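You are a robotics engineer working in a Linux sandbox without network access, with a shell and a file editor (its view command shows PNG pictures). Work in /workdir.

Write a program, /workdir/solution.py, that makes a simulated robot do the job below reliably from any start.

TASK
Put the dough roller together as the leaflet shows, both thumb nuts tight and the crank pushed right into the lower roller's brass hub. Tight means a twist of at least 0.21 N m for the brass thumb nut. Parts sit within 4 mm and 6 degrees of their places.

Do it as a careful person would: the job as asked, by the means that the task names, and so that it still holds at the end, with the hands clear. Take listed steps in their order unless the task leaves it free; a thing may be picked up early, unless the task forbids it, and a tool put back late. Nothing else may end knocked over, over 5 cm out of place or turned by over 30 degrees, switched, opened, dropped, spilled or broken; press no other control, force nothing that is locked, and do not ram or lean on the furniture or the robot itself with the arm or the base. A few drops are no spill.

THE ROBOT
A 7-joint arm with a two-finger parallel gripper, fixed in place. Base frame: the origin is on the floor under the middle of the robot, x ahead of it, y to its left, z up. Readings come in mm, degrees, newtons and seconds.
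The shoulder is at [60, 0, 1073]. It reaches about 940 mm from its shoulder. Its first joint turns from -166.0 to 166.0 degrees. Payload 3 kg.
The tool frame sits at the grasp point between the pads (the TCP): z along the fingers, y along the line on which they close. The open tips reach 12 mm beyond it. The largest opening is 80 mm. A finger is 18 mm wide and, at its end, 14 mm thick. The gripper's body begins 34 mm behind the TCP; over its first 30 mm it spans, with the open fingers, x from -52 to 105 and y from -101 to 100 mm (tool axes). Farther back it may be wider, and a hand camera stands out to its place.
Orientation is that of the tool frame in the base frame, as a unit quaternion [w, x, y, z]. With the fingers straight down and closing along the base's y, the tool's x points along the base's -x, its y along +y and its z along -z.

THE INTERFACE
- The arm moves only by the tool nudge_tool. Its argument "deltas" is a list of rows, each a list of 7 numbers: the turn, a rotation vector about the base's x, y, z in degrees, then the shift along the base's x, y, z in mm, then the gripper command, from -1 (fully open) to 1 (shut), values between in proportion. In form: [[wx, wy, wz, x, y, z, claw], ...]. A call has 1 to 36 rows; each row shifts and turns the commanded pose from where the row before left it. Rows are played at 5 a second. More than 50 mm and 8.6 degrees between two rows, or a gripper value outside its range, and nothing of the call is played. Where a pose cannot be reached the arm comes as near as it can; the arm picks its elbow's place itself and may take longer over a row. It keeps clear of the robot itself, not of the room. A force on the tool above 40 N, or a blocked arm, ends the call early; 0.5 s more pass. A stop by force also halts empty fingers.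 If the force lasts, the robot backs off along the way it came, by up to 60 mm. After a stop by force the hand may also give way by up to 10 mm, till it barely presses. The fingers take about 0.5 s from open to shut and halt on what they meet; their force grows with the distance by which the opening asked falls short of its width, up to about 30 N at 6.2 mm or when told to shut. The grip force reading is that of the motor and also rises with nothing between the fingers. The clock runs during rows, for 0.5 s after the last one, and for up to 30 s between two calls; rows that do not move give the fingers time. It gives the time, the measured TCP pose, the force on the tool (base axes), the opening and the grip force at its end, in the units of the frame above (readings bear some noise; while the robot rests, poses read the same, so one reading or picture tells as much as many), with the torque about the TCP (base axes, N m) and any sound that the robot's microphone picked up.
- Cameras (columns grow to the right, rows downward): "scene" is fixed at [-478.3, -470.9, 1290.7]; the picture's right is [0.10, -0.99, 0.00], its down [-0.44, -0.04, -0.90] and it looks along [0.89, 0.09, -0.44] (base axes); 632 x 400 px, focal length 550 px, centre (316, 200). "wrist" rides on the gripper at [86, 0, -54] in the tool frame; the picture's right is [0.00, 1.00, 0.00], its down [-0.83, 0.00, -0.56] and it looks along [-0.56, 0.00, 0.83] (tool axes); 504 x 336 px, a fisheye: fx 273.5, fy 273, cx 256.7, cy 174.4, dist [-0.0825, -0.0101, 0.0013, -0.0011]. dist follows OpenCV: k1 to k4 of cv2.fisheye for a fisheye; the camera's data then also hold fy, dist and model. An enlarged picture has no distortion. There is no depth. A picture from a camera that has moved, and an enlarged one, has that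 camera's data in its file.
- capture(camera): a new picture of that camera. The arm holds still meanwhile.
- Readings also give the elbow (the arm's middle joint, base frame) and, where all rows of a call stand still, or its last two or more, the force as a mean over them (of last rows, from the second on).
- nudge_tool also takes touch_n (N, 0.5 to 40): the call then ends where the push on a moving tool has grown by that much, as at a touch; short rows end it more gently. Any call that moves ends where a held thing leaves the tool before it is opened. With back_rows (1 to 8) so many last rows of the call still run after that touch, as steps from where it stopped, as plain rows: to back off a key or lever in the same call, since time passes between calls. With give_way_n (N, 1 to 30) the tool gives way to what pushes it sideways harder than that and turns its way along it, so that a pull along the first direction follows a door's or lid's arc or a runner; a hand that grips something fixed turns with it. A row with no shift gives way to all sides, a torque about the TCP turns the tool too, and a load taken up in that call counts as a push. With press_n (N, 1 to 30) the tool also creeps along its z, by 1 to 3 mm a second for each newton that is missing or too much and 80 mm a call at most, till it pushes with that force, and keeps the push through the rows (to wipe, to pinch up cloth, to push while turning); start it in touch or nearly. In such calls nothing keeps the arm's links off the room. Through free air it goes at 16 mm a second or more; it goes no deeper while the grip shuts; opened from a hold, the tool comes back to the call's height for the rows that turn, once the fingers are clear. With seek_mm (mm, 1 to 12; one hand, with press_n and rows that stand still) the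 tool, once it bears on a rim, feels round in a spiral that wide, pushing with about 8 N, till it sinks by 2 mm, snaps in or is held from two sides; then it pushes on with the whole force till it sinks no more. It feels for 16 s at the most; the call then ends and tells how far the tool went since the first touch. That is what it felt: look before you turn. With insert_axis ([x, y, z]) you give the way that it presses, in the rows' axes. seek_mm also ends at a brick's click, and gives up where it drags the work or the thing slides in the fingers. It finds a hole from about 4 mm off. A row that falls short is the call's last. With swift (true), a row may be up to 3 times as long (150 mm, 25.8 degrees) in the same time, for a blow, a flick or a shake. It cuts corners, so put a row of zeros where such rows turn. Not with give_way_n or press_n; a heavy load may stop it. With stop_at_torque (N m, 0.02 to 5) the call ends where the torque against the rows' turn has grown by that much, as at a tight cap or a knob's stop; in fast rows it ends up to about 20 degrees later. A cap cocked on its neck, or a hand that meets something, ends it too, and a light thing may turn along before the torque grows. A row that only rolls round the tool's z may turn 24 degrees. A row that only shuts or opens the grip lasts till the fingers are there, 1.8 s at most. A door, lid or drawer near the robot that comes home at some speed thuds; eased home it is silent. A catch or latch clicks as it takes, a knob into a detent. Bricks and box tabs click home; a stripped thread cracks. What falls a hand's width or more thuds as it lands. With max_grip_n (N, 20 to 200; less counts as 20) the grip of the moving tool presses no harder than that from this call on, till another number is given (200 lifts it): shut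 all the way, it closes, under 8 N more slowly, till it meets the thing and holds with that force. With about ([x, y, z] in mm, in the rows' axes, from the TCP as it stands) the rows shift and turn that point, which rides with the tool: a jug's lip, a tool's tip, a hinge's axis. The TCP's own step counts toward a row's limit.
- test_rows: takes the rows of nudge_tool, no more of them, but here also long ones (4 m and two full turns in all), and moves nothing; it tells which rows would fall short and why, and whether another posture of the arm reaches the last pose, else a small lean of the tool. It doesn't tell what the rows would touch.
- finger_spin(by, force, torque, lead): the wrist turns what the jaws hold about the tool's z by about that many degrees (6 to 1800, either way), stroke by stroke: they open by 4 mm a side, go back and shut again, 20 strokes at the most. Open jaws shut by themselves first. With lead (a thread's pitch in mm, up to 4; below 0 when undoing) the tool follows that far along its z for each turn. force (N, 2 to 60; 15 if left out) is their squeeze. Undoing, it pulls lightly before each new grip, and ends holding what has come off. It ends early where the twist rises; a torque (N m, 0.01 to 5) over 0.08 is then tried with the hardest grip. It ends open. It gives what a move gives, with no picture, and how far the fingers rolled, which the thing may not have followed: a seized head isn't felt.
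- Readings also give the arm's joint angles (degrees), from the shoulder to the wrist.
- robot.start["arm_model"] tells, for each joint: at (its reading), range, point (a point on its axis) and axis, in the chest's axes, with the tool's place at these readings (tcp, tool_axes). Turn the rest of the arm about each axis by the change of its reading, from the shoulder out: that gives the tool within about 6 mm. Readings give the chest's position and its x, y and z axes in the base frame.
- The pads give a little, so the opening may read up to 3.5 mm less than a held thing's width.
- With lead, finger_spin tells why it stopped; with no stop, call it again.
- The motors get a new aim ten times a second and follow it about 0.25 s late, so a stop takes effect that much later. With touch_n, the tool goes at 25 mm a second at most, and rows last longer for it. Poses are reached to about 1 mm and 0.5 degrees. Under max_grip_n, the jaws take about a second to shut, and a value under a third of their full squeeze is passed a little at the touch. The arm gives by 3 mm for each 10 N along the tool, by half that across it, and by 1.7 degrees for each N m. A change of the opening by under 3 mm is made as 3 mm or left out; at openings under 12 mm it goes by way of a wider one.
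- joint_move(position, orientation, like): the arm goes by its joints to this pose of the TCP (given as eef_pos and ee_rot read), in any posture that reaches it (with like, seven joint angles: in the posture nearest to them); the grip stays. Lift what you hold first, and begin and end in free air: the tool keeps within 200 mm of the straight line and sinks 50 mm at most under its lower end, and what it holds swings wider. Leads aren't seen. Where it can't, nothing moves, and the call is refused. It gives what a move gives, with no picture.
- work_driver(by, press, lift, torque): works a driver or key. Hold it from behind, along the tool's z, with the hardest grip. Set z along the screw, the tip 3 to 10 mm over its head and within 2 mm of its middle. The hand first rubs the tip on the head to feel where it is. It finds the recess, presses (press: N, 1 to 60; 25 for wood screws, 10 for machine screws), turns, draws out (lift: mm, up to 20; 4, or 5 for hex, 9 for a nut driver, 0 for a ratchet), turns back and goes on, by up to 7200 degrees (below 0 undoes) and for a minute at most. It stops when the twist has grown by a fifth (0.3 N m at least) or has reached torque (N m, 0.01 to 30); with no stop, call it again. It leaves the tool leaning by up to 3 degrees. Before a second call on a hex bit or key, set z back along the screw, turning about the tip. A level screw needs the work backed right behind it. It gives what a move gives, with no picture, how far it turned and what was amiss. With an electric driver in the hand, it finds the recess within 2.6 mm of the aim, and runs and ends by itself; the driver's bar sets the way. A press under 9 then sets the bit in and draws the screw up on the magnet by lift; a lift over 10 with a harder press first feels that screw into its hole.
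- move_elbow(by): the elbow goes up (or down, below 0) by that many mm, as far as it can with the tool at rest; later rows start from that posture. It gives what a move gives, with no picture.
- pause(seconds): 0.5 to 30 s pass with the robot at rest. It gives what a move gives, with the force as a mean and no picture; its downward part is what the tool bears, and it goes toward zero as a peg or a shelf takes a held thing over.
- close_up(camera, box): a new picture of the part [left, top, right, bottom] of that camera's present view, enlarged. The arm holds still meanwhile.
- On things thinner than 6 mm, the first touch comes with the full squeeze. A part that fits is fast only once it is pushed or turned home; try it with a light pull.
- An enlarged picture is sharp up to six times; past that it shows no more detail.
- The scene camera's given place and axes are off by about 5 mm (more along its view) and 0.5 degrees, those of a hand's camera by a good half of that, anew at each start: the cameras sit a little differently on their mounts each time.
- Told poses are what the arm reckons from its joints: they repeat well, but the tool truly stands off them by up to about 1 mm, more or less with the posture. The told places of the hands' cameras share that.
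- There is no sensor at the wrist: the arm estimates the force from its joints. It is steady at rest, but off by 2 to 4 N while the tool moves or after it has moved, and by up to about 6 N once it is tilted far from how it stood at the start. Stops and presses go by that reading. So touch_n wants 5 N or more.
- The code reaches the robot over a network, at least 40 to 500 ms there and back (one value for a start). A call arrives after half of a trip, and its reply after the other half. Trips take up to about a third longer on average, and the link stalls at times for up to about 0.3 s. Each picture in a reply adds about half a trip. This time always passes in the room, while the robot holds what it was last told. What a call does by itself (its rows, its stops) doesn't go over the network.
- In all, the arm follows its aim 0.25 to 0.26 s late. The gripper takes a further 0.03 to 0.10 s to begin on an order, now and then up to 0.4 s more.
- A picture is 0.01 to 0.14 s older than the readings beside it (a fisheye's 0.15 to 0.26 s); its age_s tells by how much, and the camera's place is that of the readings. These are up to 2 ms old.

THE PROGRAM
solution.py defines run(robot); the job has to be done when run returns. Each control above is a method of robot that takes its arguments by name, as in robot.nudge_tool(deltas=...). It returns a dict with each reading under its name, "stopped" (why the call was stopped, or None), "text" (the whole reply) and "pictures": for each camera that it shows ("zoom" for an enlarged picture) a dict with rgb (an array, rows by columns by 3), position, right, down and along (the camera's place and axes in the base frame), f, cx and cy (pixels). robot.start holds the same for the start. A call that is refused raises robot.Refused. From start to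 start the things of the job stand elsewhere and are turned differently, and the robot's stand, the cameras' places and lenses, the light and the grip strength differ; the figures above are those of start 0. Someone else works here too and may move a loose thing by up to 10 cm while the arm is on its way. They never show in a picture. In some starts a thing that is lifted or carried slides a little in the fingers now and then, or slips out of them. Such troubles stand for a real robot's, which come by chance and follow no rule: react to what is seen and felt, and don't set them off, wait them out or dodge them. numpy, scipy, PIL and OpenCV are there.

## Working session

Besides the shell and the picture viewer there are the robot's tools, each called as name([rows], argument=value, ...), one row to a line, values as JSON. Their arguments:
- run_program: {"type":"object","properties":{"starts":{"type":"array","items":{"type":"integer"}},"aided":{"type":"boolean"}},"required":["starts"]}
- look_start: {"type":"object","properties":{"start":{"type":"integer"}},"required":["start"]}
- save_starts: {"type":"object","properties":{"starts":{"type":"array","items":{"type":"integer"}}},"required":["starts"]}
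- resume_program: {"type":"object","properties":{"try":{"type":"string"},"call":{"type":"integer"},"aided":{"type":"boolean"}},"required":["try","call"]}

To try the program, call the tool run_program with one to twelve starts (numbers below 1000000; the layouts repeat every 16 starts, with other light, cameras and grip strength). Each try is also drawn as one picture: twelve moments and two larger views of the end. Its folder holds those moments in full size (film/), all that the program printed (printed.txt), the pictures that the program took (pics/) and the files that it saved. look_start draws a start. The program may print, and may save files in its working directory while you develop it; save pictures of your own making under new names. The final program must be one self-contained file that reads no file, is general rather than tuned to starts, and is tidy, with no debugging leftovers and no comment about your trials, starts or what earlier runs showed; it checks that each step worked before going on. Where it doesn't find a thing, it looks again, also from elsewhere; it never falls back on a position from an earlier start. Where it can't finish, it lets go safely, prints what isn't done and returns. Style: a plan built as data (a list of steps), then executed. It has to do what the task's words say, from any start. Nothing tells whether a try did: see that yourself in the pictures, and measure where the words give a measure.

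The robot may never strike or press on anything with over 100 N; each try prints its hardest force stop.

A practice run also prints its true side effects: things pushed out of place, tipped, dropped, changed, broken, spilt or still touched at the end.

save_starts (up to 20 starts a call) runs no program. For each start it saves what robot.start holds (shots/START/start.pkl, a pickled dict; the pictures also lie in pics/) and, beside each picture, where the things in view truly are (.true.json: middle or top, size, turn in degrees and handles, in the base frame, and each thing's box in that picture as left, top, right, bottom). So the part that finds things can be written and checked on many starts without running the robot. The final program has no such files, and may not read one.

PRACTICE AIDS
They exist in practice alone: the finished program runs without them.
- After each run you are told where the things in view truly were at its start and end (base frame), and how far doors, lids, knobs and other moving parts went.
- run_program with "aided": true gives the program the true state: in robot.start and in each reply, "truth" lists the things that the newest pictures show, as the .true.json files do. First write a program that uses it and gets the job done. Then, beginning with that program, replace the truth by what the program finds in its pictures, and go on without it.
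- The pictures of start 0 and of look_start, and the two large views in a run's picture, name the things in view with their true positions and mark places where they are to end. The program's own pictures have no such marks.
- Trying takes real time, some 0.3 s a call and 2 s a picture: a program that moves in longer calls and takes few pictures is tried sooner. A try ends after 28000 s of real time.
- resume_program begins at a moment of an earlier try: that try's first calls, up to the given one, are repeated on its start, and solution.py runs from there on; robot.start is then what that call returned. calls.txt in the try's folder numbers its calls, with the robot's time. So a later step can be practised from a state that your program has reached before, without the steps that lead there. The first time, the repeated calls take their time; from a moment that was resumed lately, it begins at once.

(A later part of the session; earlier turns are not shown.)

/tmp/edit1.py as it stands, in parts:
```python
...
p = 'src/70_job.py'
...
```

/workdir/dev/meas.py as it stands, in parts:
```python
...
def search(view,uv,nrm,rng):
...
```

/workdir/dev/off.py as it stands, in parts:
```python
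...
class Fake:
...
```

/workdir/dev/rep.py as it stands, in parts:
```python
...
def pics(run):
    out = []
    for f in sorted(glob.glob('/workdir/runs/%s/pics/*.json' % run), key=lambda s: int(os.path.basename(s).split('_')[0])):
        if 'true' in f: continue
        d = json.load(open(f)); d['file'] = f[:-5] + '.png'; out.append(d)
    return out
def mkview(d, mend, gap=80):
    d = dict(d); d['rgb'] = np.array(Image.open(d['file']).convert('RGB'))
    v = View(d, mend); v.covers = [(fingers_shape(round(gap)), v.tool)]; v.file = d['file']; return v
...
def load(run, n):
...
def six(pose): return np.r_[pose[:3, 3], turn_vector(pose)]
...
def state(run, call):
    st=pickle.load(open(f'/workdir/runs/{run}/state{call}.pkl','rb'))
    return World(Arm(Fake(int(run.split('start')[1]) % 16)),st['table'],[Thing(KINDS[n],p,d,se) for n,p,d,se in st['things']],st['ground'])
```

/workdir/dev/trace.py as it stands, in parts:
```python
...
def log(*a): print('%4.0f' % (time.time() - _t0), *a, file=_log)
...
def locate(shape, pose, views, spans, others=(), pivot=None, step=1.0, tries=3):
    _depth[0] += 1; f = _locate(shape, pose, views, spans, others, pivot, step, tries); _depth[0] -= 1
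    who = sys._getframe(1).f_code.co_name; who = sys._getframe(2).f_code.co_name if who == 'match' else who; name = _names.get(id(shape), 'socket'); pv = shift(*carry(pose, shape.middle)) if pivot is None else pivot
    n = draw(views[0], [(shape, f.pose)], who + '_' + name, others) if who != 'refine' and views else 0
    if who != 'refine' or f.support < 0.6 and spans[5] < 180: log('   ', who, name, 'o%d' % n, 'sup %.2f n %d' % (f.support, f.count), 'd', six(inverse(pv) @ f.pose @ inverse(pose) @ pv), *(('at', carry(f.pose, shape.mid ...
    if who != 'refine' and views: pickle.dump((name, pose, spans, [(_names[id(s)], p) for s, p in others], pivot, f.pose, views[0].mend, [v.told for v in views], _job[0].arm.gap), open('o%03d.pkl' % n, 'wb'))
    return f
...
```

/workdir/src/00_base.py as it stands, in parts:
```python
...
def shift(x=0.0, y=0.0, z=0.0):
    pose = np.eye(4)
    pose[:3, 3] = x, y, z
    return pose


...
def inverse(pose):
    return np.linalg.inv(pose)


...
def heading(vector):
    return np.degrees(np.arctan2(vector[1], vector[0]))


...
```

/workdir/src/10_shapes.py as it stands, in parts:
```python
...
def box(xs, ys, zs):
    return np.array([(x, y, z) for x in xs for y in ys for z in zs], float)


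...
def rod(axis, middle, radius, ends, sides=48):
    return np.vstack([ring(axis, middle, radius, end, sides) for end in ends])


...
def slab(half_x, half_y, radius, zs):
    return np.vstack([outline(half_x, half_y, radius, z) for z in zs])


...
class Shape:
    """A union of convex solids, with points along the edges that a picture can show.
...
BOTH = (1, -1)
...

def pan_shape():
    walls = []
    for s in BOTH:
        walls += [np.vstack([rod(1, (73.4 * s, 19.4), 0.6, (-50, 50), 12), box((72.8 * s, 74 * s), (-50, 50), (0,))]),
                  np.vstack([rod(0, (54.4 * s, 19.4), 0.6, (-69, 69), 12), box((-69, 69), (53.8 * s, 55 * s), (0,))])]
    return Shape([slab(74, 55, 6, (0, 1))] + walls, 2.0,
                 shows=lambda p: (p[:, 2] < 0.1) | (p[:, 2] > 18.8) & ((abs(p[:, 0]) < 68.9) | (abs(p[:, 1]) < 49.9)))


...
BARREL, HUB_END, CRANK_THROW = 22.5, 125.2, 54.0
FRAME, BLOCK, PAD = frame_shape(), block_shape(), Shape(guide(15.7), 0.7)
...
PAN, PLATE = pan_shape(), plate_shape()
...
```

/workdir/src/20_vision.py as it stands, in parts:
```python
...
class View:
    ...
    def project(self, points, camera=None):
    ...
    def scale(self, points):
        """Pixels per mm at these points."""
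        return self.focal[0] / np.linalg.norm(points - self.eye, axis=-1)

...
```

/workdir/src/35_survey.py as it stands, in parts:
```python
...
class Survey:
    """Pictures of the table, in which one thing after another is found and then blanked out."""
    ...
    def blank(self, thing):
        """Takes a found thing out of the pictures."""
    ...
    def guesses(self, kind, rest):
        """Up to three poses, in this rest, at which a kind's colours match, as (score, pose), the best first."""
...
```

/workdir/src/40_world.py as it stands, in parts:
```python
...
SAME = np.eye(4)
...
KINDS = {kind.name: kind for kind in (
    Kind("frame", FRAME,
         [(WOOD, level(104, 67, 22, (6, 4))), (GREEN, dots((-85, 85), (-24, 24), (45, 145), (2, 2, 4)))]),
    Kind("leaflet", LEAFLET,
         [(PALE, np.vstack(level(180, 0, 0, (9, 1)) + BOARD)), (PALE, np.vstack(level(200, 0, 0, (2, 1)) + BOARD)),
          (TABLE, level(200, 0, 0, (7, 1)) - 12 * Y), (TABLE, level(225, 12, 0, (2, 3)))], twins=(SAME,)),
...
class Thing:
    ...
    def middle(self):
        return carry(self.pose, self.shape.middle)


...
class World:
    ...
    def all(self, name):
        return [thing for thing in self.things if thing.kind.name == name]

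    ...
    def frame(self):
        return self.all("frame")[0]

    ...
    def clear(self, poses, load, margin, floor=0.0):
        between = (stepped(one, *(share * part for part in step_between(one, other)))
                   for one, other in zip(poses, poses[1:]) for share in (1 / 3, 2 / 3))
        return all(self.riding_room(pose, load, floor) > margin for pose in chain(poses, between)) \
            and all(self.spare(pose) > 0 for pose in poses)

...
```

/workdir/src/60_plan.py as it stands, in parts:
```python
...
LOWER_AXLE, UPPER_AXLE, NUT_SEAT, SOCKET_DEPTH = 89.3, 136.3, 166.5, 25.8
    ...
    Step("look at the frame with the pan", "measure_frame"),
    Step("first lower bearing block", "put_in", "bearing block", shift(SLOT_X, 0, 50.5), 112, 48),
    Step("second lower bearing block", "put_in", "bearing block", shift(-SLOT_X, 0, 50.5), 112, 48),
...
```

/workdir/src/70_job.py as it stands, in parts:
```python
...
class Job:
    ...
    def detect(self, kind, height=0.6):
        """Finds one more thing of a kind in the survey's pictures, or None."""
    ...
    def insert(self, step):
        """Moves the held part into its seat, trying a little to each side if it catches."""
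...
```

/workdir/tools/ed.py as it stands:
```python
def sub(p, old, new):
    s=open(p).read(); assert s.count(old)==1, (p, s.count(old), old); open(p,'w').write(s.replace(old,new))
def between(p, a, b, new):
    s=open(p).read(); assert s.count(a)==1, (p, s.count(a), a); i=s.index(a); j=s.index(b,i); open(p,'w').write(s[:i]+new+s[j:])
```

View /tmp/m.png

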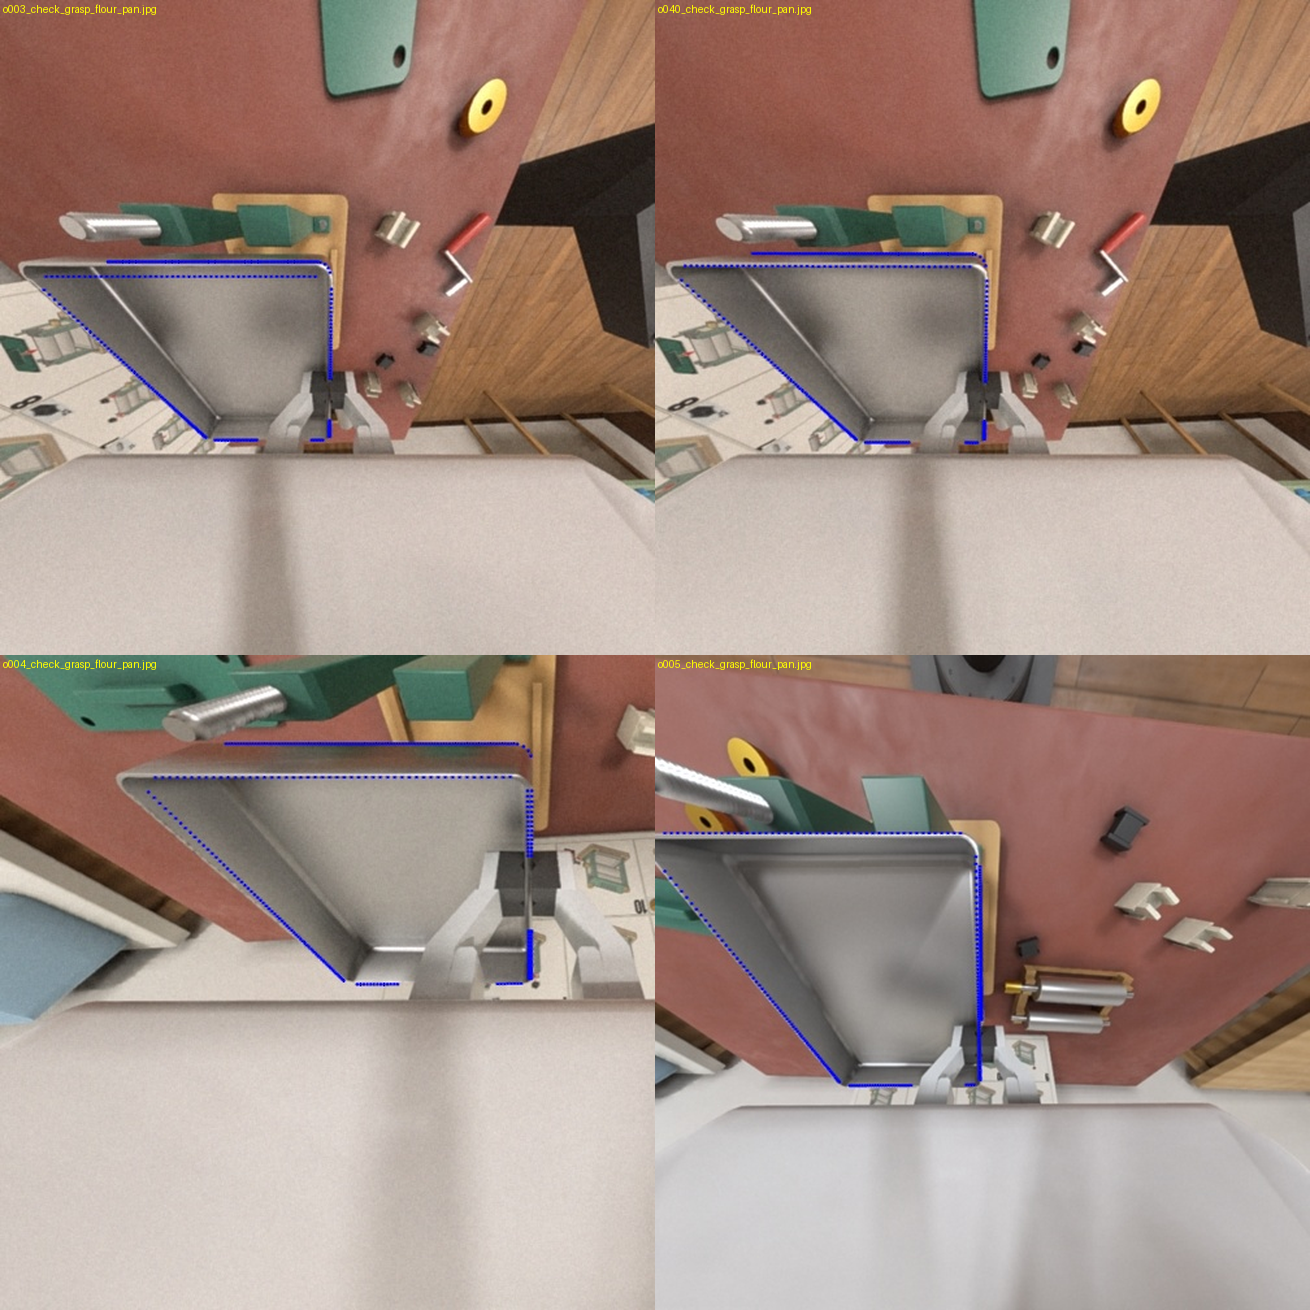

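```bash
cd /workdir && cat > /tmp/pan.py <<'EOF'
import sys,re,time; sys.path.insert(0,'/workdir/dev')
from rep import *
def pan(shows, top=19.4, r=0.6, hx=73.4, hy=54.4):
    walls = []
    for s in BOTH:
        walls += [np.vstack([rod(1, (hx * s, top), r, (-50, 50), 12), box(((hx-r) * s, (hx+r) * s), (-50, 50), (0,))]),
                  np.vstack([rod(0, (hy * s, top), r, (-69, 69), 12), box((-69, 69), ((hy-r) * s, (hy+r) * s), (0,))])]
    return Shape([slab(74, 55, 6, (0, 1))] + walls, 2.0, shows=shows)
rimsel=lambda p: (p[:, 2] > 18.8) & ((abs(p[:, 0]) < 68.9) | (abs(p[:, 1]) < 49.9))
RIM=pan(rimsel)
def cases(pattern, who='check_grasp', first=True):
    for f in sorted(glob.glob(f'/workdir/runs/{pattern}/log.txt')):
        run=f.split('/')[-2]
        ms=re.findall(who+r' flour pan o(\d+)',open(f).read())
        for m in ms[:1] if first else ms:
            try: yield run,int(m),load(run,int(m))
            except Exception as e: print(run,m,e)
if __name__=='__main__':
  for pat in sys.argv[1:]:
    for run,n,c in cases(pat):
        out=[]
        for sh in (PAN,RIM):
            f=locate(sh,c['pose'],c['views'],c['spans'],c['others'],c['pivot']); pv=c['pivot']
            d=six(inverse(pv)@f.pose@inverse(c['pose'])@pv); out+=['| %.2f'%f.support, '%5.1f %5.1f %5.1f'%(d[0],d[2],d[4])]
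        g=inverse(c['pose'])@c['pivot']
        print(run[:3],run[9:],n,*out,g[:3,3].round(),flush=True)
EOF
(python /tmp/pan.py '047_*' > /tmp/o1 & python /tmp/pan.py '043_*' > /tmp/o2; wait); cat /tmp/o1 /tmp/o2
```

```text
047 146 3 | 0.76  -2.9   3.8  -1.9 | 0.92   0.9   0.1  -0.3 [ 25. -54.  19.]
047 149 5 | 0.89  -2.2   0.4   0.0 | 0.84  -0.4   0.2   0.1 [  0. -54.  19.]
047 150 5 | 0.85   1.9   2.6  -4.9 | 0.86   1.8   2.5  -4.9 [25. 54. 19.]
047 151 3 | 0.83  -3.2   0.7  -0.3 | 0.94  -1.4   0.5   0.3 [  0. -54.  19.]
047 152 3 | 0.73   0.3   1.2  -0.6 | 0.68   0.2   1.1  -0.8 [-0. 54. 19.]
047 153 3 | 0.83   0.7   0.7   0.0 | 0.80   0.8   0.7   0.1 [ 0. 54. 19.]
047 154 3 | 0.83  -0.8   3.0   0.1 | 0.89   1.1   2.7   0.2 [-0. 54. 19.]
047 155 5 | 0.90  -0.9   2.0  -0.7 | 0.90  -0.1   0.4   0.7 [ -0. -54.  19.]
047 156 3 | 0.71  -2.5   2.2   0.2 | 0.77   1.2   1.7  -0.1 [ -0. -54.  19.]
047 157 4 | 0.72  -3.3   3.7  -1.2 | 0.79  -0.7   2.3  -0.5 [-25.  54.  19.]
043 126 3 | 0.86   0.0  -0.0  -0.3 | 0.87   1.7  -0.2  -0.4 [ 0. 54. 19.]
043 127 3 | 0.91   1.6   2.1  -0.5 | 0.93   2.1   2.1  -0.4 [ -0. -54.  19.]
043 128 3 | 0.81  -2.5   1.2  -0.9 | 0.76  -2.3   1.2  -0.8 [ -0. -54.  19.]
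043 129 3 | 0.40   7.4  -4.6   7.1 | 0.49  -6.1  -3.1   6.9 [-0. 54. 19.]
043 130 3 | 0.76  -2.7   3.5  -1.3 | 0.90   0.5   0.6   0.0 [-25.  54.  19.]
043 131 3 | 0.89   1.0   0.8  -0.6 | 0.83   2.6   0.7  -0.9 [ 0. 54. 19.]
043 132 3 | 0.80   0.6   1.4  -0.7 | 0.77   0.7   1.3  -0.7 [ -0. -54.  19.]
043 133 3 | 0.94  -0.9   0.7  -0.1 | 0.88   0.7   0.9   0.1 [  0. -54.  19.]
043 134 3 | 0.89   0.7   1.8   0.1 | 0.91   2.1   1.8   0.1 [  0. -54.  19.]
043 135 3 | 0.77  -1.3  -0.1  -0.6 | 0.85   0.4  -0.1   0.5 [ -0. -54.  19.]
043 136 3 | 0.91   1.2   0.4  -0.4 | 0.86   1.4   0.2  -0.2 [ 0. 54. 19.]
043 137 3 | 0.83   1.1   0.7  -0.2 | 0.73   2.5   0.6  -0.2 [ -0. -54.  19.]
```

```bash
cd /workdir && cat > /tmp/pan2.py <<'EOF'
import sys; sys.path.insert(0,'/tmp')
from pan import *
for pat in sys.argv[1:]:
    for f in sorted(glob.glob(f'/workdir/runs/{pat}/log.txt')):
        run=f.split('/')[-2]; T=open(f).read()
        T1=T[:T.index('first lower bearing')]
        n=int(re.findall(r'check_grasp flour pan o(\d+)',T1)[-1]); c=load(run,n)
        ins=np.array(re.findall(r'inserted \[(.*?)\]',T1)[-1].split(),float)
        m=int(re.findall(r'measure_frame frame o(\d+)',T1)[-1]); views=load(run,m)['views']
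        w=state(run,int(re.search(r'STEP #(\d+) first lower',T)[1])); p=w.all('flour pan')[0]
        fr=[(FRAME,w.frame.pose)]
        r=locate(RIM,p.pose,views,(4,3,0.5,0.1,0.1,2),fr,p.pose)
        meas=six(inverse(p.pose)@r.pose)
        g=inverse(c['found'])@c['pivot']
        e=(meas[:3]-ins[:3])@g[:3,0]   # true minus believed, along tool x
        pv=c['pivot']; dd=lambda P: six(inverse(pv)@P@inverse(c['pose'])@pv)
        full=dd(c['found']); rim=dd(locate(RIM,c['pose'],c['views'],c['spans'],c['others'],pv).pose)
        print(run[:3],run[9:],n,'sup %.2f'%r.support,meas[[0,1,5]],'true dx %.1f'%(full[0]+e),'err full %.1f rim %.1f'%(-e,rim[0]-full[0]-e),(inverse(c['pose'])@pv)[:2,3].round(),flush=True)
        pickle.dump((n,full[0]+e),open(f'/tmp/pantrue_{run}.pkl','wb'))
EOF
(python /tmp/pan2.py '047_*' > /tmp/o1 & python /tmp/pan2.py '043_*' > /tmp/o2; wait); cat /tmp/o1 /tmp/o2
```

```text
047 146 4 sup 0.87 [-2.1  0.5 -0.3] true dx 3.8 err full 3.0 rim -7.7 [ 28. -54.]
047 149 5 sup 0.85 [-0.6 -1.2  0. ] true dx -1.5 err full -0.7 rim 1.1 [  0. -54.]
047 150 12 sup 0.81 [0.1 0.  0.1] true dx 0.6 err full -0.9 rim -0.6 [ 0. 54.]
047 151 3 sup 0.96 [-0.7 -1.  -0.1] true dx -2.3 err full -0.9 rim 0.9 [  0. -54.]
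047 152 3 sup 0.84 [-0.9 -0.1 -0.1] true dx 1.6 err full -1.3 rim -1.4 [-0. 54.]
047 153 3 sup 0.91 [-0.8 -0.3  0.1] true dx 1.1 err full -0.5 rim -0.3 [ 0. 54.]
047 154 3 sup 0.79 [ 0.6  0.5 -0.6] true dx -0.1 err full -0.8 rim 1.2 [-0. 54.]
047 155 5 sup 0.77 [-0.3  0.2 -0.1] true dx 0.7 err full -1.6 rim -0.8 [ -0. -54.]
047 156 40 sup 0.90 [-1.  -0.6 -0.1] true dx 2.1 err full -1.1 rim 0.6 [-0. 54.]
047 157 9 sup 0.73 [ 2.2 -0.2 -0.6] true dx 1.8 err full -2.3 rim 0.4 [ 0. 54.]
043 126 3 sup 0.37 [ 0.2  1.2 -0.7] true dx 0.4 err full -0.4 rim 1.2 [ 0. 54.]
043 127 3 sup 0.52 [-1.2 -0.5 -0.2] true dx 2.9 err full -1.3 rim -0.8 [ -0. -54.]
043 128 3 sup 0.38 [0.9 1.9 0.3] true dx -2.1 err full -0.4 rim -0.2 [ -0. -54.]
043 129 6 sup 0.40 [-0.4  3.7 -0.1] true dx 2.3 err full -0.9 rim -1.0 [ 0. 54.]
043 130 3 sup 0.48 [ 1.  -0.2  0.2] true dx -4.2 err full 1.5 rim 4.7 [-25.  54.]
043 131 3 sup 0.37 [-0.3  0.6  1.5] true dx 1.1 err full -0.1 rim 1.4 [ 0. 54.]
043 132 3 sup 0.38 [ 3.8  2.  -0.7] true dx 5.4 err full -4.8 rim -4.7 [ -0. -54.]
043 133 3 sup 0.47 [ 0.7  0.7 -0.2] true dx -1.3 err full 0.4 rim 2.0 [  0. -54.]
043 134 3 sup 0.48 [1.1 2.5 0.1] true dx 2.2 err full -1.5 rim -0.1 [  0. -54.]
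043 135 3 sup 0.33 [-1.6 -2.5  1. ] true dx 0.0 err full -1.3 rim 0.4 [ -0. -54.]
043 136 3 sup 0.50 [1.  0.3 0.1] true dx 0.1 err full 1.2 rim 1.3 [ 0. 54.]
043 137 3 sup 0.37 [ 1.1 -1.6 -0.5] true dx 2.9 err full -1.9 rim -0.4 [ -0. -54.]
```

```bash
cd /workdir && cat > /tmp/pan3.py <<'EOF'
import sys; sys.path.insert(0,'/tmp')
from pan import *
for pat in sys.argv[1:]:
    for run,n,c in cases(pat,'sight'):
        lay=int(run.split('start')[1])%16
        T=[t for f in glob.glob(f'/workdir/shots/{lay}/pics/*.true.json') for t in (lambda j: j if isinstance(j,list) else j.get('things',j))(json.load(open(f))) if 'pan' in t['name']]
        true=np.array(T[0]['centre'][:2]) if T else np.zeros(2); out=[]
        for sh in (PAN,RIM):
            f=locate(sh,c['pose'],c['views'],c['spans'],c['others'],c['pivot'])
            tool=c['views'][0].tool
            out+=['| %.2f'%f.support, (np.r_[f.pose[:2,3]-true,0]@tool[:3,:2])]
        print(run[:3],run[9:],n,*out,flush=True)
    for run,n,c in cases(pat,'check_seat',False):
        out=[]
        if '047' not in run: continue
        for sh in (PAN,RIM):
            f=locate(sh,c['pose'],c['views'],c['spans'],c['others'],c['pivot']); pv=c['pivot']
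            out+=['| %.2f'%f.support, six(inverse(pv)@f.pose@inverse(c['pose'])@pv)]
        print('seat',run[9:],n,len(c['views']),*out,flush=True)
EOF
(python /tmp/pan3.py '047_*' > /tmp/o1 & python /tmp/pan3.py '043_*' > /tmp/o2; wait); cat /tmp/o1 /tmp/o2
```

```text
047 146 2 | 0.87 [-0.6 -0.5] | 0.90 [ 1.2 -0.5]
047 149 2 | 0.10 [ 2.6 13.4] | 0.26 [ 3.8 13. ]
047 150 2 | 0.06 [-14.6   0.3] | 0.05 [-13.8   0.8]
047 151 2 | 0.91 [1.8 0.9] | 0.94 [1.5 1.1]
047 152 2 | 0.85 [-1.7  0.2] | 1.00 [-0.4  0.1]
047 153 2 | 0.85 [-1.3  0.4] | 0.99 [1.5 0.5]
047 154 2 | 0.98 [-0.1  0.5] | 0.98 [1.  0.3]
047 155 4 | 0.95 [0.2 0.5] | 0.95 [ 1.5 -1.1]
047 156 2 | 0.85 [-0.9 -1.6] | 0.97 [ 2.5 -0.1]
047 157 2 | 0.83 [-5.   0.7] | 0.87 [2.  0.6]
seat 146 5 1 | 0.96 [-2.4 -0.6 -1.4 -0.1 -0.2 -0.3] | 0.95 [-2.4 -0.4 -1.2 -0.  -0.3 -0.3]
seat 149 6 1 | 0.95 [-1.  -0.3 -1.2  0.1 -0.   0.1] | 0.95 [-1.  -0.3 -1.2  0.1 -0.   0.1]
seat 150 7 1 | 0.91 [ 3.  -0.8 -8.3  0.1 -0.3 -0.1] | 0.90 [ 3.  -0.7 -8.4  0.3 -0.2 -0.1]
seat 150 8 2 | 0.50 [  1.9   1.  -10.5  -1.3   0.1  -0. ] | 0.53 [  1.9  -1.  -10.1   3.7  -0.1   0. ]
seat 150 9 3 | 0.36 [  1.9   1.  -10.6  -1.8   0.5  -0.2] | 0.30 [ 1.4 -0.  -8.5  3.7 -1.8  1.2]
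seat 150 13 1 | 0.86 [ 0.1  1.5  0.4 -0.5 -0.5  0.1] | 0.91 [ 2.4  2.   3.4 -1.4 -0.2  0.1]
seat 151 4 1 | 0.96 [-0.6 -0.9 -1.   1.   0.1 -0. ] | 0.96 [-0.5 -1.7  0.5  0.3  0.1 -0.1]
seat 152 4 1 | 0.90 [-0.9  0.8 -1.2  0.1  0.2 -0.1] | 0.94 [-0.8  0.4  1.2  0.8  0.3  0. ]
seat 153 4 1 | 0.86 [-0.7  0.2 -1.1  0.9  0.1 -0.1] | 0.90 [-0.7 -1.3  2.3 -0.3  1.5 -0.2]
seat 154 4 1 | 0.89 [ 0.6  0.8  0.7 -3.   0.  -0.1] | 0.89 [ 0.6  0.8  0.7 -3.   0.  -0.1]
seat 154 5 2 | 0.78 [ 0.6  0.8 -0.2 -2.4 -0.1 -0. ] | 0.93 [ 0.5  1.8 -0.  -0.3  0.3 -0.2]
seat 155 6 1 | 0.91 [-0.4 -1.4  0.4  0.2  0.1 -0.2] | 0.98 [-0.4 -1.4  0.4  0.2  0.1 -0.2]
seat 156 16 1 | 0.69 [ 0.7  2.3 -8.1 -3.   0.3 -0.1] | 0.69 [ 0.7  2.3 -8.1 -3.   0.3 -0.1]
seat 156 17 2 | 0.51 [-1.6  2.1 -8.4 -3.3 -0.1  0. ] | 0.51 [-1.5  2.1 -8.4 -3.3 -0.  -0. ]
seat 156 18 3 | 0.48 [-1.4  2.  -7.5 -3.9 -0.7 -0. ] | 0.48 [-1.4  2.  -7.5 -3.9 -0.7 -0. ]
seat 156 22 1 | 0.68 [ 0.7  2.1 -8.1 -3.   0.1 -0.1] | 0.72 [ 0.5  2.2 -7.9 -2.8 -0.7  0.2]
seat 156 23 2 | 0.51 [-1.4  1.9 -8.7 -3.5  0.  -0.1] | 0.53 [-1.3  1.8 -8.3 -4.  -1.  -0.1]
seat 156 24 3 | 0.47 [-0.9  1.7 -7.5 -4.9 -0.3 -0.1] | 0.49 [-1.   1.7 -7.7 -4.8 -1.2 -0. ]
seat 156 35 1 | 0.68 [ 0.3  2.  -8.3 -3.  -0.1 -0. ] | 0.69 [ 0.3  2.  -8.2 -3.   0.1 -0.1]
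seat 156 36 2 | 0.59 [-1.5  1.8 -8.7 -3.4  0.1 -0.1] | 0.58 [-1.5  1.8 -8.7 -3.4  0.  -0. ]
seat 156 37 3 | 0.49 [-1.   1.7 -7.6 -4.5 -0.3 -0. ] | 0.49 [-1.   1.7 -7.6 -4.5 -0.3 -0. ]
seat 156 41 1 | 0.92 [-0.9  0.3 -0.9  0.8  0.2 -0.1] | 0.93 [-0.8 -0.7  0.7  0.1 -0.1 -0.3]
seat 157 5 1 | 0.75 [-2.5  0.7  3.9  1.7  2.8 -0. ] | 0.91 [-2.4  1.1  3.3  2.   2.7 -0.1]
seat 157 6 2 | 0.75 [-2.3  2.3  1.6  2.4  1.6 -1.1] | 0.93 [-2.6 -0.1  4.1  0.   2.9 -0. ]
seat 157 7 3 | 0.78 [-2.4  2.1  3.8 -0.   2.8  0.1] | 0.78 [-2.4  0.   3.8  0.2  2.9  0. ]
seat 157 10 1 | 0.92 [ 0.  -1.  -3.1 -2.2 -0.6 -0.1] | 0.94 [ 2.3  0.9  0.5 -0.4 -0.6 -0. ]
seat 157 11 2 | 0.82 [ 2.2  1.   0.5 -0.5 -0.9  0.1] | 0.90 [ 2.3  0.8 -0.1 -0.4 -0.1 -0.1]
043 126 2 | 0.94 [-0.3  1.4] | 0.95 [1.2 1.3]
043 127 2 | 0.85 [-2.  -0.8] | 0.95 [ 1.2 -0.9]
043 128 2 | 0.96 [1.2 0.1] | 1.00 [0.9 0.1]
043 129 2 | 0.90 [ 1.3 -0.3] | 0.95 [ 1.  -0.5]
043 130 2 | 0.84 [-0.4 -0.8] | 0.91 [ 1.3 -0.8]
043 131 2 | 0.84 [-1.8  1. ] | 1.00 [1.3 0.8]
043 132 2 | 0.88 [-1.7  0.6] | 0.98 [-0.3  0.1]
043 133 2 | 0.96 [-0.4  1. ] | 1.00 [0.9 1. ]
043 134 2 | 0.94 [-0.7  0.7] | 1.00 [0.3 0.7]
043 135 2 | 0.95 [ 0.5 -0.1] | 0.90 [ 1.7 -0.1]
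043 136 2 | 0.81 [-1.3 -0.5] | 0.85 [1.4 0.7]
043 137 2 | 0.85 [-0.7  0.5] | 0.99 [2.4 0.4]
```

```bash
cd /workdir/runs; sed -n 30,42p 047_start152/log.txt | cut -c1-200; sed -n 55,68p 047_start152/calls.txt; sed -n 1,14p 047_start152/log.txt | cut -c1-200;  grep -h "limit at" 04[3-7]*/log.txt | cut -c1-30,200-330
```

```text
 208 STEP #40 flour pan onto the base t 120.5 J [ 39   0  13 147   0  33   6]
 208   take flour pan [777.7 283.2 750.4] cost 0.0 open 18.5 lean 0
 211     sight flour pan o2 sup 0.85 n 320 d [-0.6  1.3  0.2  0.  -0.  -0.2] at [777.1 284.5 750.6] 116 up [-0. -0.  1.]
 217   took True gap 2.6 of 2.5 0.0
 225     check_grasp flour pan o3 sup 0.73 n 361 d [ 0.3 -0.1  1.2  0.  -0.6 -0.1]
 225     fit frame sup 0.81 n 432 d [-0.1 -0.3 -0.   0.   0.   0.1]
 234   inserted [ 0.4  0.  -0.1 -0.3 -0.3 -0.1] F [0.5, -1.2, 2.5]
 234     stop #63 ('stopped in row 2: the force on the tool passed its limit at 40 N (the readings are from after the stop); the commanded pose is now the measured one', [34.4, 28.6, 14.2, 130.5, -18.
 239     check_seat flour pan o4 sup 0.90 n 220 d [-0.9  0.8 -1.2  0.1  0.2 -0.1]
 239 STEP #66 look at the frame with the pan t 169.4 J [  21   26   28  111  -17   47 -137]
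 254     measure_frame frame o5 sup 0.78 n 2000 d [-0.   0.2 -0.1 -0.  -0.  -0. ]
 254     fit frame sup 0.79 n 2000 d [-0. -0. -0. -0.  0. -0.]
 254     fit frame sup 0.79 n 2000 d [-0.  0.  0. -0.  0. -0.]
55 149.3 s close_up
56 150.5 s nudge_tool
57 151.4 s nudge_tool
58 152.4 s nudge_tool
59 153.3 s nudge_tool
60 154.4 s nudge_tool
61 162.3 s nudge_tool
62 163.3 s nudge_tool
63 164.2 s nudge_tool
64 165.4 s nudge_tool
65 169.4 s nudge_tool
66 169.7 s close_up
67 171.3 s nudge_tool
68 172.5 s nudge_tool
   0 STEP #0 find the frame and the leaflet t 0.0 J [ 68 -31  24 150  14  60  82]
  17     joint_move #14 [ 93.  -9.   0. 126.   0.  63.  -0.] -> [91.8, -8.7, 1.0, 125.7, 0.1, 63.3, -0.3] None
  41   detect frame (array([429.4, 442.5, 832.7]), 'up', array([ 0., -0.,  1.]), 2.5)
  57   detect leaflet (array([619. , 719.9, 874.4]), 'up', array([ 0., -0.,  1.]), 8.0)
  57 STEP #22 measure the frame t 41.3 J [  45   14  -28  115   15   23 -191]
  67     joint_move #28 [ 57.  -9.  -0. 126.  -0.  63.  60.] -> [57.1, -9.2, -0.4, 125.9, -0.3, 63.2, 60.3] None
  83     measure_frame frame o1 sup 0.43 n 3000 d [ 0.9  3.2 -5.  -0.  -0.   0.1]
  84     fit frame sup 0.84 n 3000 d [-0.1 -0.1  3.3  0.   0.   0.3] at [430.3 445.7 740.3   0.    0.  135.6] mend [ 0.5  2.3  0.4  0.1 -0.1 -0.3]
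  85     fit frame sup 0.84 n 3000 d [-0.   0.   0.2  0.   0.   0. ] at [430.3 445.7 740.4   0.    0.  135.6] mend [ 0.6  2.4  0.2  0.1 -0.1 -0.3]
  86 STEP #38 find the parts t 83.2 J [  48   -3    3  134  -20   27 -143]
  92   detect bridge plate (array([570. , 245.7, 751.7]), 'up', array([ 0., -0.,  1.]), 2.5)
 103     refine cradle o0 sup 0.57 n 1976 d [-3.6 -0.4  0.1 -0.   0.   2.3] at [272.6 688.6 756. ] -43 up [-0. -0.  1.]
 103   detect cradle (array([272.6, 688.6, 756. ]), 'up', array([-0., -0.,  1.]), 4.0)
 112   detect drive roller (array([258.1, 653.8, 768. ]), 'up', array([-0.,  0.,  1.]), 2.5)
1005     stop #327 ('stopped i8, 29.5, 20.0]) [466.1, 298.4, 776.6] F [0.2, -0.6, -1.4] gap 45.8
 234     stop #63 ('stopped in.6, 22.6, -71.3]) [392.0, 406.6, 781.1] F [-1.1, -0.8, 0.6] gap 12.6
```

```bash
cd /workdir && cat > /tmp/pan4.py <<'EOF'
import sys; sys.path.insert(0,'/tmp')
from pan import *
for pat in sys.argv[1:]:
    for f in sorted(glob.glob(f'/workdir/runs/{pat}/log.txt')):
        run=f.split('/')[-2]; T=open(f).read(); lay=int(run.split('start')[1])%16
        a=int(re.search(r'STEP #(\d+) choose the crank',T)[1])
        st=pickle.load(open(f'/workdir/runs/{run}/state{a}.pkl','rb')); w=state(run,a)
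        calls=[int(l.split()[0]) for l in open(f'/workdir/runs/{run}/calls.txt') if 'capture' in l or 'close_up' in l]
        views=[mkview(d,st['mend']) for d,c in zip(pics(run)[2:],calls) if c<=a and 'wrist' in d['file']]
        job=Job(Fake(lay)); job.world=w; job.arm=w.arm
        true=[t for f in glob.glob(f'/workdir/shots/{lay}/pics/*.true.json') for t in (lambda j: j if isinstance(j,list) else j.get('things',j))(json.load(open(f))) if 'pan' in t['name']][0]['centre'][:2]
        job.survey=Survey(views,w.table,w.arm.shoulder); w.things=[t for t in w.things if t.kind.name in ('frame','leaflet','bridge plate','cradle','drive roller')]
        for t in w.things: job.survey.blank(t)
        out=[]; ref=job.refine; sup=[]
        job.refine=lambda th,h=0.6: (sup.append(ref(th,h)),sup[-1])[1]
        kind=KINDS['flour pan']; g=job.survey.guesses(kind,SAME); job.survey.guesses=lambda *a:g; job.survey.blank=lambda t:None
        for sh in (PAN,RIM):
            kind.shape=sh; sup.clear(); th=job.detect(kind); out+=['| %.2f'%max(sup), th.middle[:2]-true, round(heading(th.pose[:3,0]),1)]
        kind.shape=PAN
        print(run[:3],run[9:],*out,flush=True)
EOF
(python /tmp/pan4.py '047_*' > /tmp/o1 & python /tmp/pan4.py '043_*' > /tmp/o2; wait); cat /tmp/o1 /tmp/o2
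```

```text
047 146 | 0.61 [-1.5  0.2] -123.7 | 0.58 [-0.9  0.2] -123.7
047 149 | 0.70 [-1.   2.3] -47.7 | 0.83 [-1.1  2.6] -47.6
047 150 | 0.66 [-1.1  0.7] -47.4 | 0.61 [-2.   0.2] -47.5
047 151 | 0.54 [-0.6  1.2] -45.6 | 0.77 [0.3 3. ] -45.7
047 152 | 0.68 [-0.3  0.2] 115.9 | 0.74 [0.3 0.9] 116.6
047 153 | 0.69 [-0.3 -0.7] -101.0 | 0.66 [0.7 2.2] -101.8
047 154 | 0.72 [-0.4  0.7] 156.3 | 0.77 [0.4 2.4] 156.1
047 155 | 0.67 [-1.   1.2] -46.8 | 0.80 [-0.3  2.2] -46.9
047 156 | 0.65 [-0.4  3.3] 13.6 | 0.72 [-0.9 -0.8] 12.9
047 157 | 0.70 [-2.1 -1.1] -104.4 | 0.62 [-2.9  0.6] -103.0
043 126 | 0.69 [-0.7 -1.8] -41.0 | 0.81 [-1.6  0.4] -41.8
043 127 | 0.71 [-1.4 -0.9] -13.3 | 0.70 [2.2 0.1] -13.3
043 128 | 0.68 [1.5 1.6] 10.7 | 0.66 [1.2 3.1] 10.2
043 129 | 0.69 [0.6 0.9] 169.3 | 0.65 [ 0.2 -0.4] 169.0
043 130 | 0.60 [-2.  0.] -123.4 | 0.57 [-0.7 -0.2] -123.4
043 131 | 0.65 [ 1.1 -0.6] 138.6 | 0.72 [0.3 2.7] 138.5
043 132 | 0.80 [-1.6 -2.1] -3.4 | 0.63 [-2.4 -1. ] -3.3
043 133 | 0.69 [0.2 1.7] -47.9 | 0.76 [0.6 1.3] -47.6
043 134 | 0.59 [-2.5  0.3] -46.8 | 0.57 [-1.9  1.1] -45.6
043 135 | 0.57 [-0.4  1.6] -45.0 | 0.80 [-1.   3.4] -45.6
043 136 | 0.67 [0.4 0.5] 115.7 | 0.79 [1.8 1. ] 115.9
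043 137 | 0.73 [-0.5  1. ] 78.7 | 0.66 [-0.   1.3] 79.5
```

```bash
cd /workdir && cat > /tmp/e5.py <<'EOF'
from ed import *
S = 'src/10_shapes.py'
sub(S, '''def pan_shape():
''', '''def pan_shape():
    """Only its rim is looked for: the rounded foot mirrors the table."""
''')
sub(S, '''shows=lambda p: (p[:, 2] < 0.1) | (p[:, 2] > 18.8) &''', '''shows=lambda p: (p[:, 2] > 18.8) &''')
EOF
PYTHONPATH=tools python /tmp/e5.py; cd runs; awk '/STEP.*crank into/{f=1} f' 047_start154/log.txt | grep -v "detect\|refine\|fit frame\|measure_frame" | cut -c1-170; for r in 047_*; do awk -v r=$r '/STEP/{s=$4" "$5" "$6" "$7; n=0} /check_grasp/{n++; if(n==3) print r, s, "3+ grasp checks"}' $r/log.txt; done; grep -h "check_grasp" 047_*/log.txt | awk '{k=$3; if($3=="crank")s=$6; else s=$7; n[k]++; if(!(k in m)||s<m[k])m[k]=s; t[k]+=s} END{for(k in n)print k,n[k],m[k],t[k]/n[k]}'
```

```text
1343 STEP #750 crank into the brass hub t 1276.3 J [  55   20  -11   99    4   61 -165]
1351     fit socket sup 0.93 n 790 d [-0.6  0.6 -0.2  7.4  0.   0.1]
1351     fit socket sup 0.94 n 790 d [-0.5  0.6 -0.4 14.5  0.1  0.1]
1351     fit socket sup 0.93 n 784 d [-0.6  0.5 -0.5  3.   0.2  0.1]
1351     fit socket sup 0.95 n 790 d [-0.5  0.3 -0.6 -8.4  0.1  0.1]
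1351     fit socket sup 0.95 n 784 d [ -0.6   0.1  -0.7 -12.5   0.1   0. ]
1351     fit socket sup 0.93 n 790 d [-0.6 -0.  -0.7 -0.   0.1 -0. ]
1351   socket [124.6   0.3  88.7   2.5   0.1   0.1]
1351   take crank [532.4 184.9 749.6] cost 0.5 open 31.0 lean 4
1356     sight crank o61 sup 0.94 n 500 d [ 0.7  0.6 -0.3  0.  -0.  -0.3] at [533.1 185.5 749.3] 16 up [0. 0. 1.]
1362   took True gap 14.7 of 15.0 0.0
1370     check_grasp crank o62 sup 0.88 n 278 d [-0.7  0.1  0.3  0.   0.3 -0.2]
1375     stop #776 touch [353.0, 269.8, 840.0] F [-2.7, -0.1, -1.7] gap 14.7
1377     stop #777 touch [354.6, 271.3, 838.6] F [-3.2, -1.5, -3.2] gap 14.9
1381     check_grasp crank o63 sup 0.88 n 275 d [ 0.6 -0.3 -0.2 -2.8  1.7 -0.1]
1384     stop #782 touch [353.0, 271.3, 839.2] F [-1.8, -0.1, -1.1] gap 14.7
1386     stop #783 touch [354.5, 271.6, 838.9] F [-4.3, -1.7, -2.4] gap 14.9
1389     check_grasp crank o64 sup 0.88 n 271 d [ 0.4 -0.1 -0.2 -0.8 -0.6  0.1]
1392     stop #788 touch [355.0, 271.2, 838.9] F [-3.7, -0.6, -1.3] gap 14.9
1394     stop #789 touch [355.9, 271.9, 838.6] F [-3.2, 0.1, -2.7] gap 14.9
1398     check_grasp crank o65 sup 0.88 n 280 d [ 1.4  0.1 -0.1 -0.5 -2.2 -0.4]
1398   TROUBLE #792 insert the crank can't be fitted the way it is held gaps [14.9, 14.9, 14.9, 99]
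1398   put_down
1409     stop #795 touch [534.9, 213.7, 756.3] F [-0.2, 0.8, -0.6] gap 14.9
1411   look_again
1418     joint_move #803 [ -0.  -9.   0. 126.   0.  63.   0.] -> [-0.7, -9.1, 0.6, 125.9, 0.1, 63.1, 0.0] None
1424     joint_move #809 [ 62.  -9.   0. 126.   0.  63.  -0.] -> [61.1, -9.1, 1.0, 125.9, 0.2, 63.1, -0.1] None
1474     fit socket sup 0.94 n 784 d [-1.7  0.5  0.3  2.7 -0.1  0.1]
1474     fit socket sup 0.95 n 790 d [-1.6  0.6  0.2 15.7 -0.   0.1]
1474     fit socket sup 0.94 n 784 d [-1.7  0.6  0.   4.3 -0.   0.1]
1474     fit socket sup 0.95 n 790 d [-1.6  0.6 -0.1 -7.1  0.   0.1]
1474     fit socket sup 0.95 n 790 d [ -1.7   0.6  -0.3 -15.3   0.    0.1]
1474     fit socket sup 0.94 n 784 d [-1.7  0.5 -0.4 -2.3  0.1  0.1]
1474   socket [123.5   0.6  89.2  -0.3   0.    0.1]
1475   take crank [532.8 186.4 749.3] cost 0.0 open 31.0 lean 0
1479     sight crank o67 sup 0.92 n 500 d [ 0.  -0.9 -0.3  0.   0.  -0.9] at [532.8 185.5 749. ] 16 up [0. 0. 1.]
1483   took True gap 14.7 of 15.0 0.0
1491     check_grasp crank o68 sup 0.90 n 263 d [-1.   0.1 -0.2 -0.   0.2  0.2]
1493     stop #846 touch [353.8, 270.3, 836.5] F [-1.1, 0.3, -1.6] gap 14.9
1495     stop #847 touch [355.8, 271.4, 835.5] F [-2.7, 0.3, -3.7] gap 14.9
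1499     check_grasp crank o69 sup 0.83 n 264 d [ 1.2 -0.2 -1.  -0.6 -0.3 -0.1]
1503     stop #856 touch [354.8, 270.8, 836.1] F [-1.9, -1.4, -2.2] gap 14.9
1507     stop #857 touch [371.4, 286.0, 836.1] F [-0.7, -0.1, -1.3] gap 14.7
1507   inserted [ 1.4 -0.1 -0.3  0.4 -0.1  0.4] F [-0.7, -0.1, -1.3]
1511     joint_move #861 [ 43.  -9.   0. 126.   0.  63.  -0.] -> [42.0, -8.9, 0.6, 125.5, 0.0, 63.5, -0.1] None
1514     check_seat crank o70 sup 0.68 n 493 d [  2.2  -1.3  -0.1 -79.8   0.8   0.7]
1518     check_seat crank o71 sup 0.73 n 980 d [  2.2  -0.9  -0.5 -80.8   1.    1. ]
1523     check_seat crank o72 sup 0.71 n 1449 d [  2.3  -1.1   0.1 -80.1   1.3   1. ]
1525 END
047_start154 crank into the brass 3+ grasp checks
047_start156 flour pan onto the 3+ grasp checks
047_start157 plain roller t 718.2 3+ grasp checks
047_start157 crank into the brass 3+ grasp checks
plain 11 0.67 0.860909
flour 30 0.27 0.654333
drive 10 0.88 0.916
thumb 19 0.96 0.976842
pressure 18 0.84 0.923333
bearing 40 0.74 0.8485
crank 16 0.77 0.86625
bridge 9 0.86 0.904444
```

```bash
cd /workdir && cat > /tmp/sock.py <<'EOF'
import sys,re; sys.path.insert(0,'/workdir/dev')
from rep import *
def sockets(pat):
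    for f in sorted(glob.glob(f'/workdir/runs/{pat}/log.txt')):
        run=f.split('/')[-2]; T=open(f).read(); m=re.search(r'STEP #(\d+) crank into',T)
        if not m: continue
        a=int(m[1]); st=pickle.load(open(f'/workdir/runs/{run}/state{a}.pkl','rb')); w=state(run,a)
        calls=[int(l.split()[0]) for l in open(f'/workdir/runs/{run}/calls.txt') if 'capture' in l or 'close_up' in l]
        views=[mkview(d,st['mend']) for d,c in zip(pics(run)[2:],calls) if c>a][:2]
        rolls=[float(x.split()[3]) for x in re.findall(r'check_seat crank .* d \[(.*?)\]',T[m.start():])]
        yield run,w,views,T[m.start():]
if __name__=='__main__':
    ims=[]
    for run,w,views,T in sockets('047_*'):
        mouth=w.frame.pose@shift(HUB_END,0,LOWER_AXLE)
        for v in views:
            u=v.project(mouth[:3,3]); s=v.scale(mouth[:3,3])*16
            im=cv2.resize(cv2.getRectSubPix(np.ascontiguousarray(v.rgb[...,::-1]),(int(2*s),int(2*s)),tuple(map(float,u))),(200,200),interpolation=cv2.INTER_CUBIC)
            cv2.putText(im,run[9:],(2,14),0,0.5,(255,255,255)); ims.append(im)
        print(run,re.search(r'  socket (.*)',T)[1],' '.join(re.findall(r'fit socket sup (\S+)',T)[:6]),len(re.findall('touch',T)))
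    cv2.imwrite('/tmp/m.png',np.vstack([np.hstack(ims[k:k+6]) for k in range(0,18,6)]))
EOF
python /tmp/sock.py
```

```text
047_start149 [124.7   0.9  89.3 -10.5  -0.    0.1] 0.89 0.95 0.96 0.95 0.92 0.88 2
047_start150 [125.5   0.1  89.8 -16.6  -0.1   0.1] 0.86 0.91 0.89 0.91 0.87 0.84 2
047_start151 [124.8   0.5  89.5  -8.9  -0.    0. ] 0.87 0.93 0.90 0.93 0.91 0.87 3
047_start152 [125.   -1.1  89.5  -9.7   0.    0.1] 0.85 0.91 0.92 0.92 0.90 0.84 2
047_start153 [125.8   0.6  89.9 -13.6   0.    0.1] 0.84 0.92 0.92 0.91 0.88 0.83 1
047_start154 [124.6   0.3  88.7   2.5   0.1   0.1] 0.93 0.94 0.93 0.95 0.95 0.93 11
047_start155 [125.8   0.8  89.1 -15.4  -0.1   0.2] 0.87 0.94 0.90 0.91 0.90 0.87 2
047_start156 [125.9  -0.2  90.3 -11.6  -0.2   0.1] 0.91 0.96 0.97 0.95 0.93 0.91 2
047_start157 [125.4  -0.7  88.5 -14.    0.    0.1] 0.90 0.92 0.93 0.92 0.91 0.89 6
```

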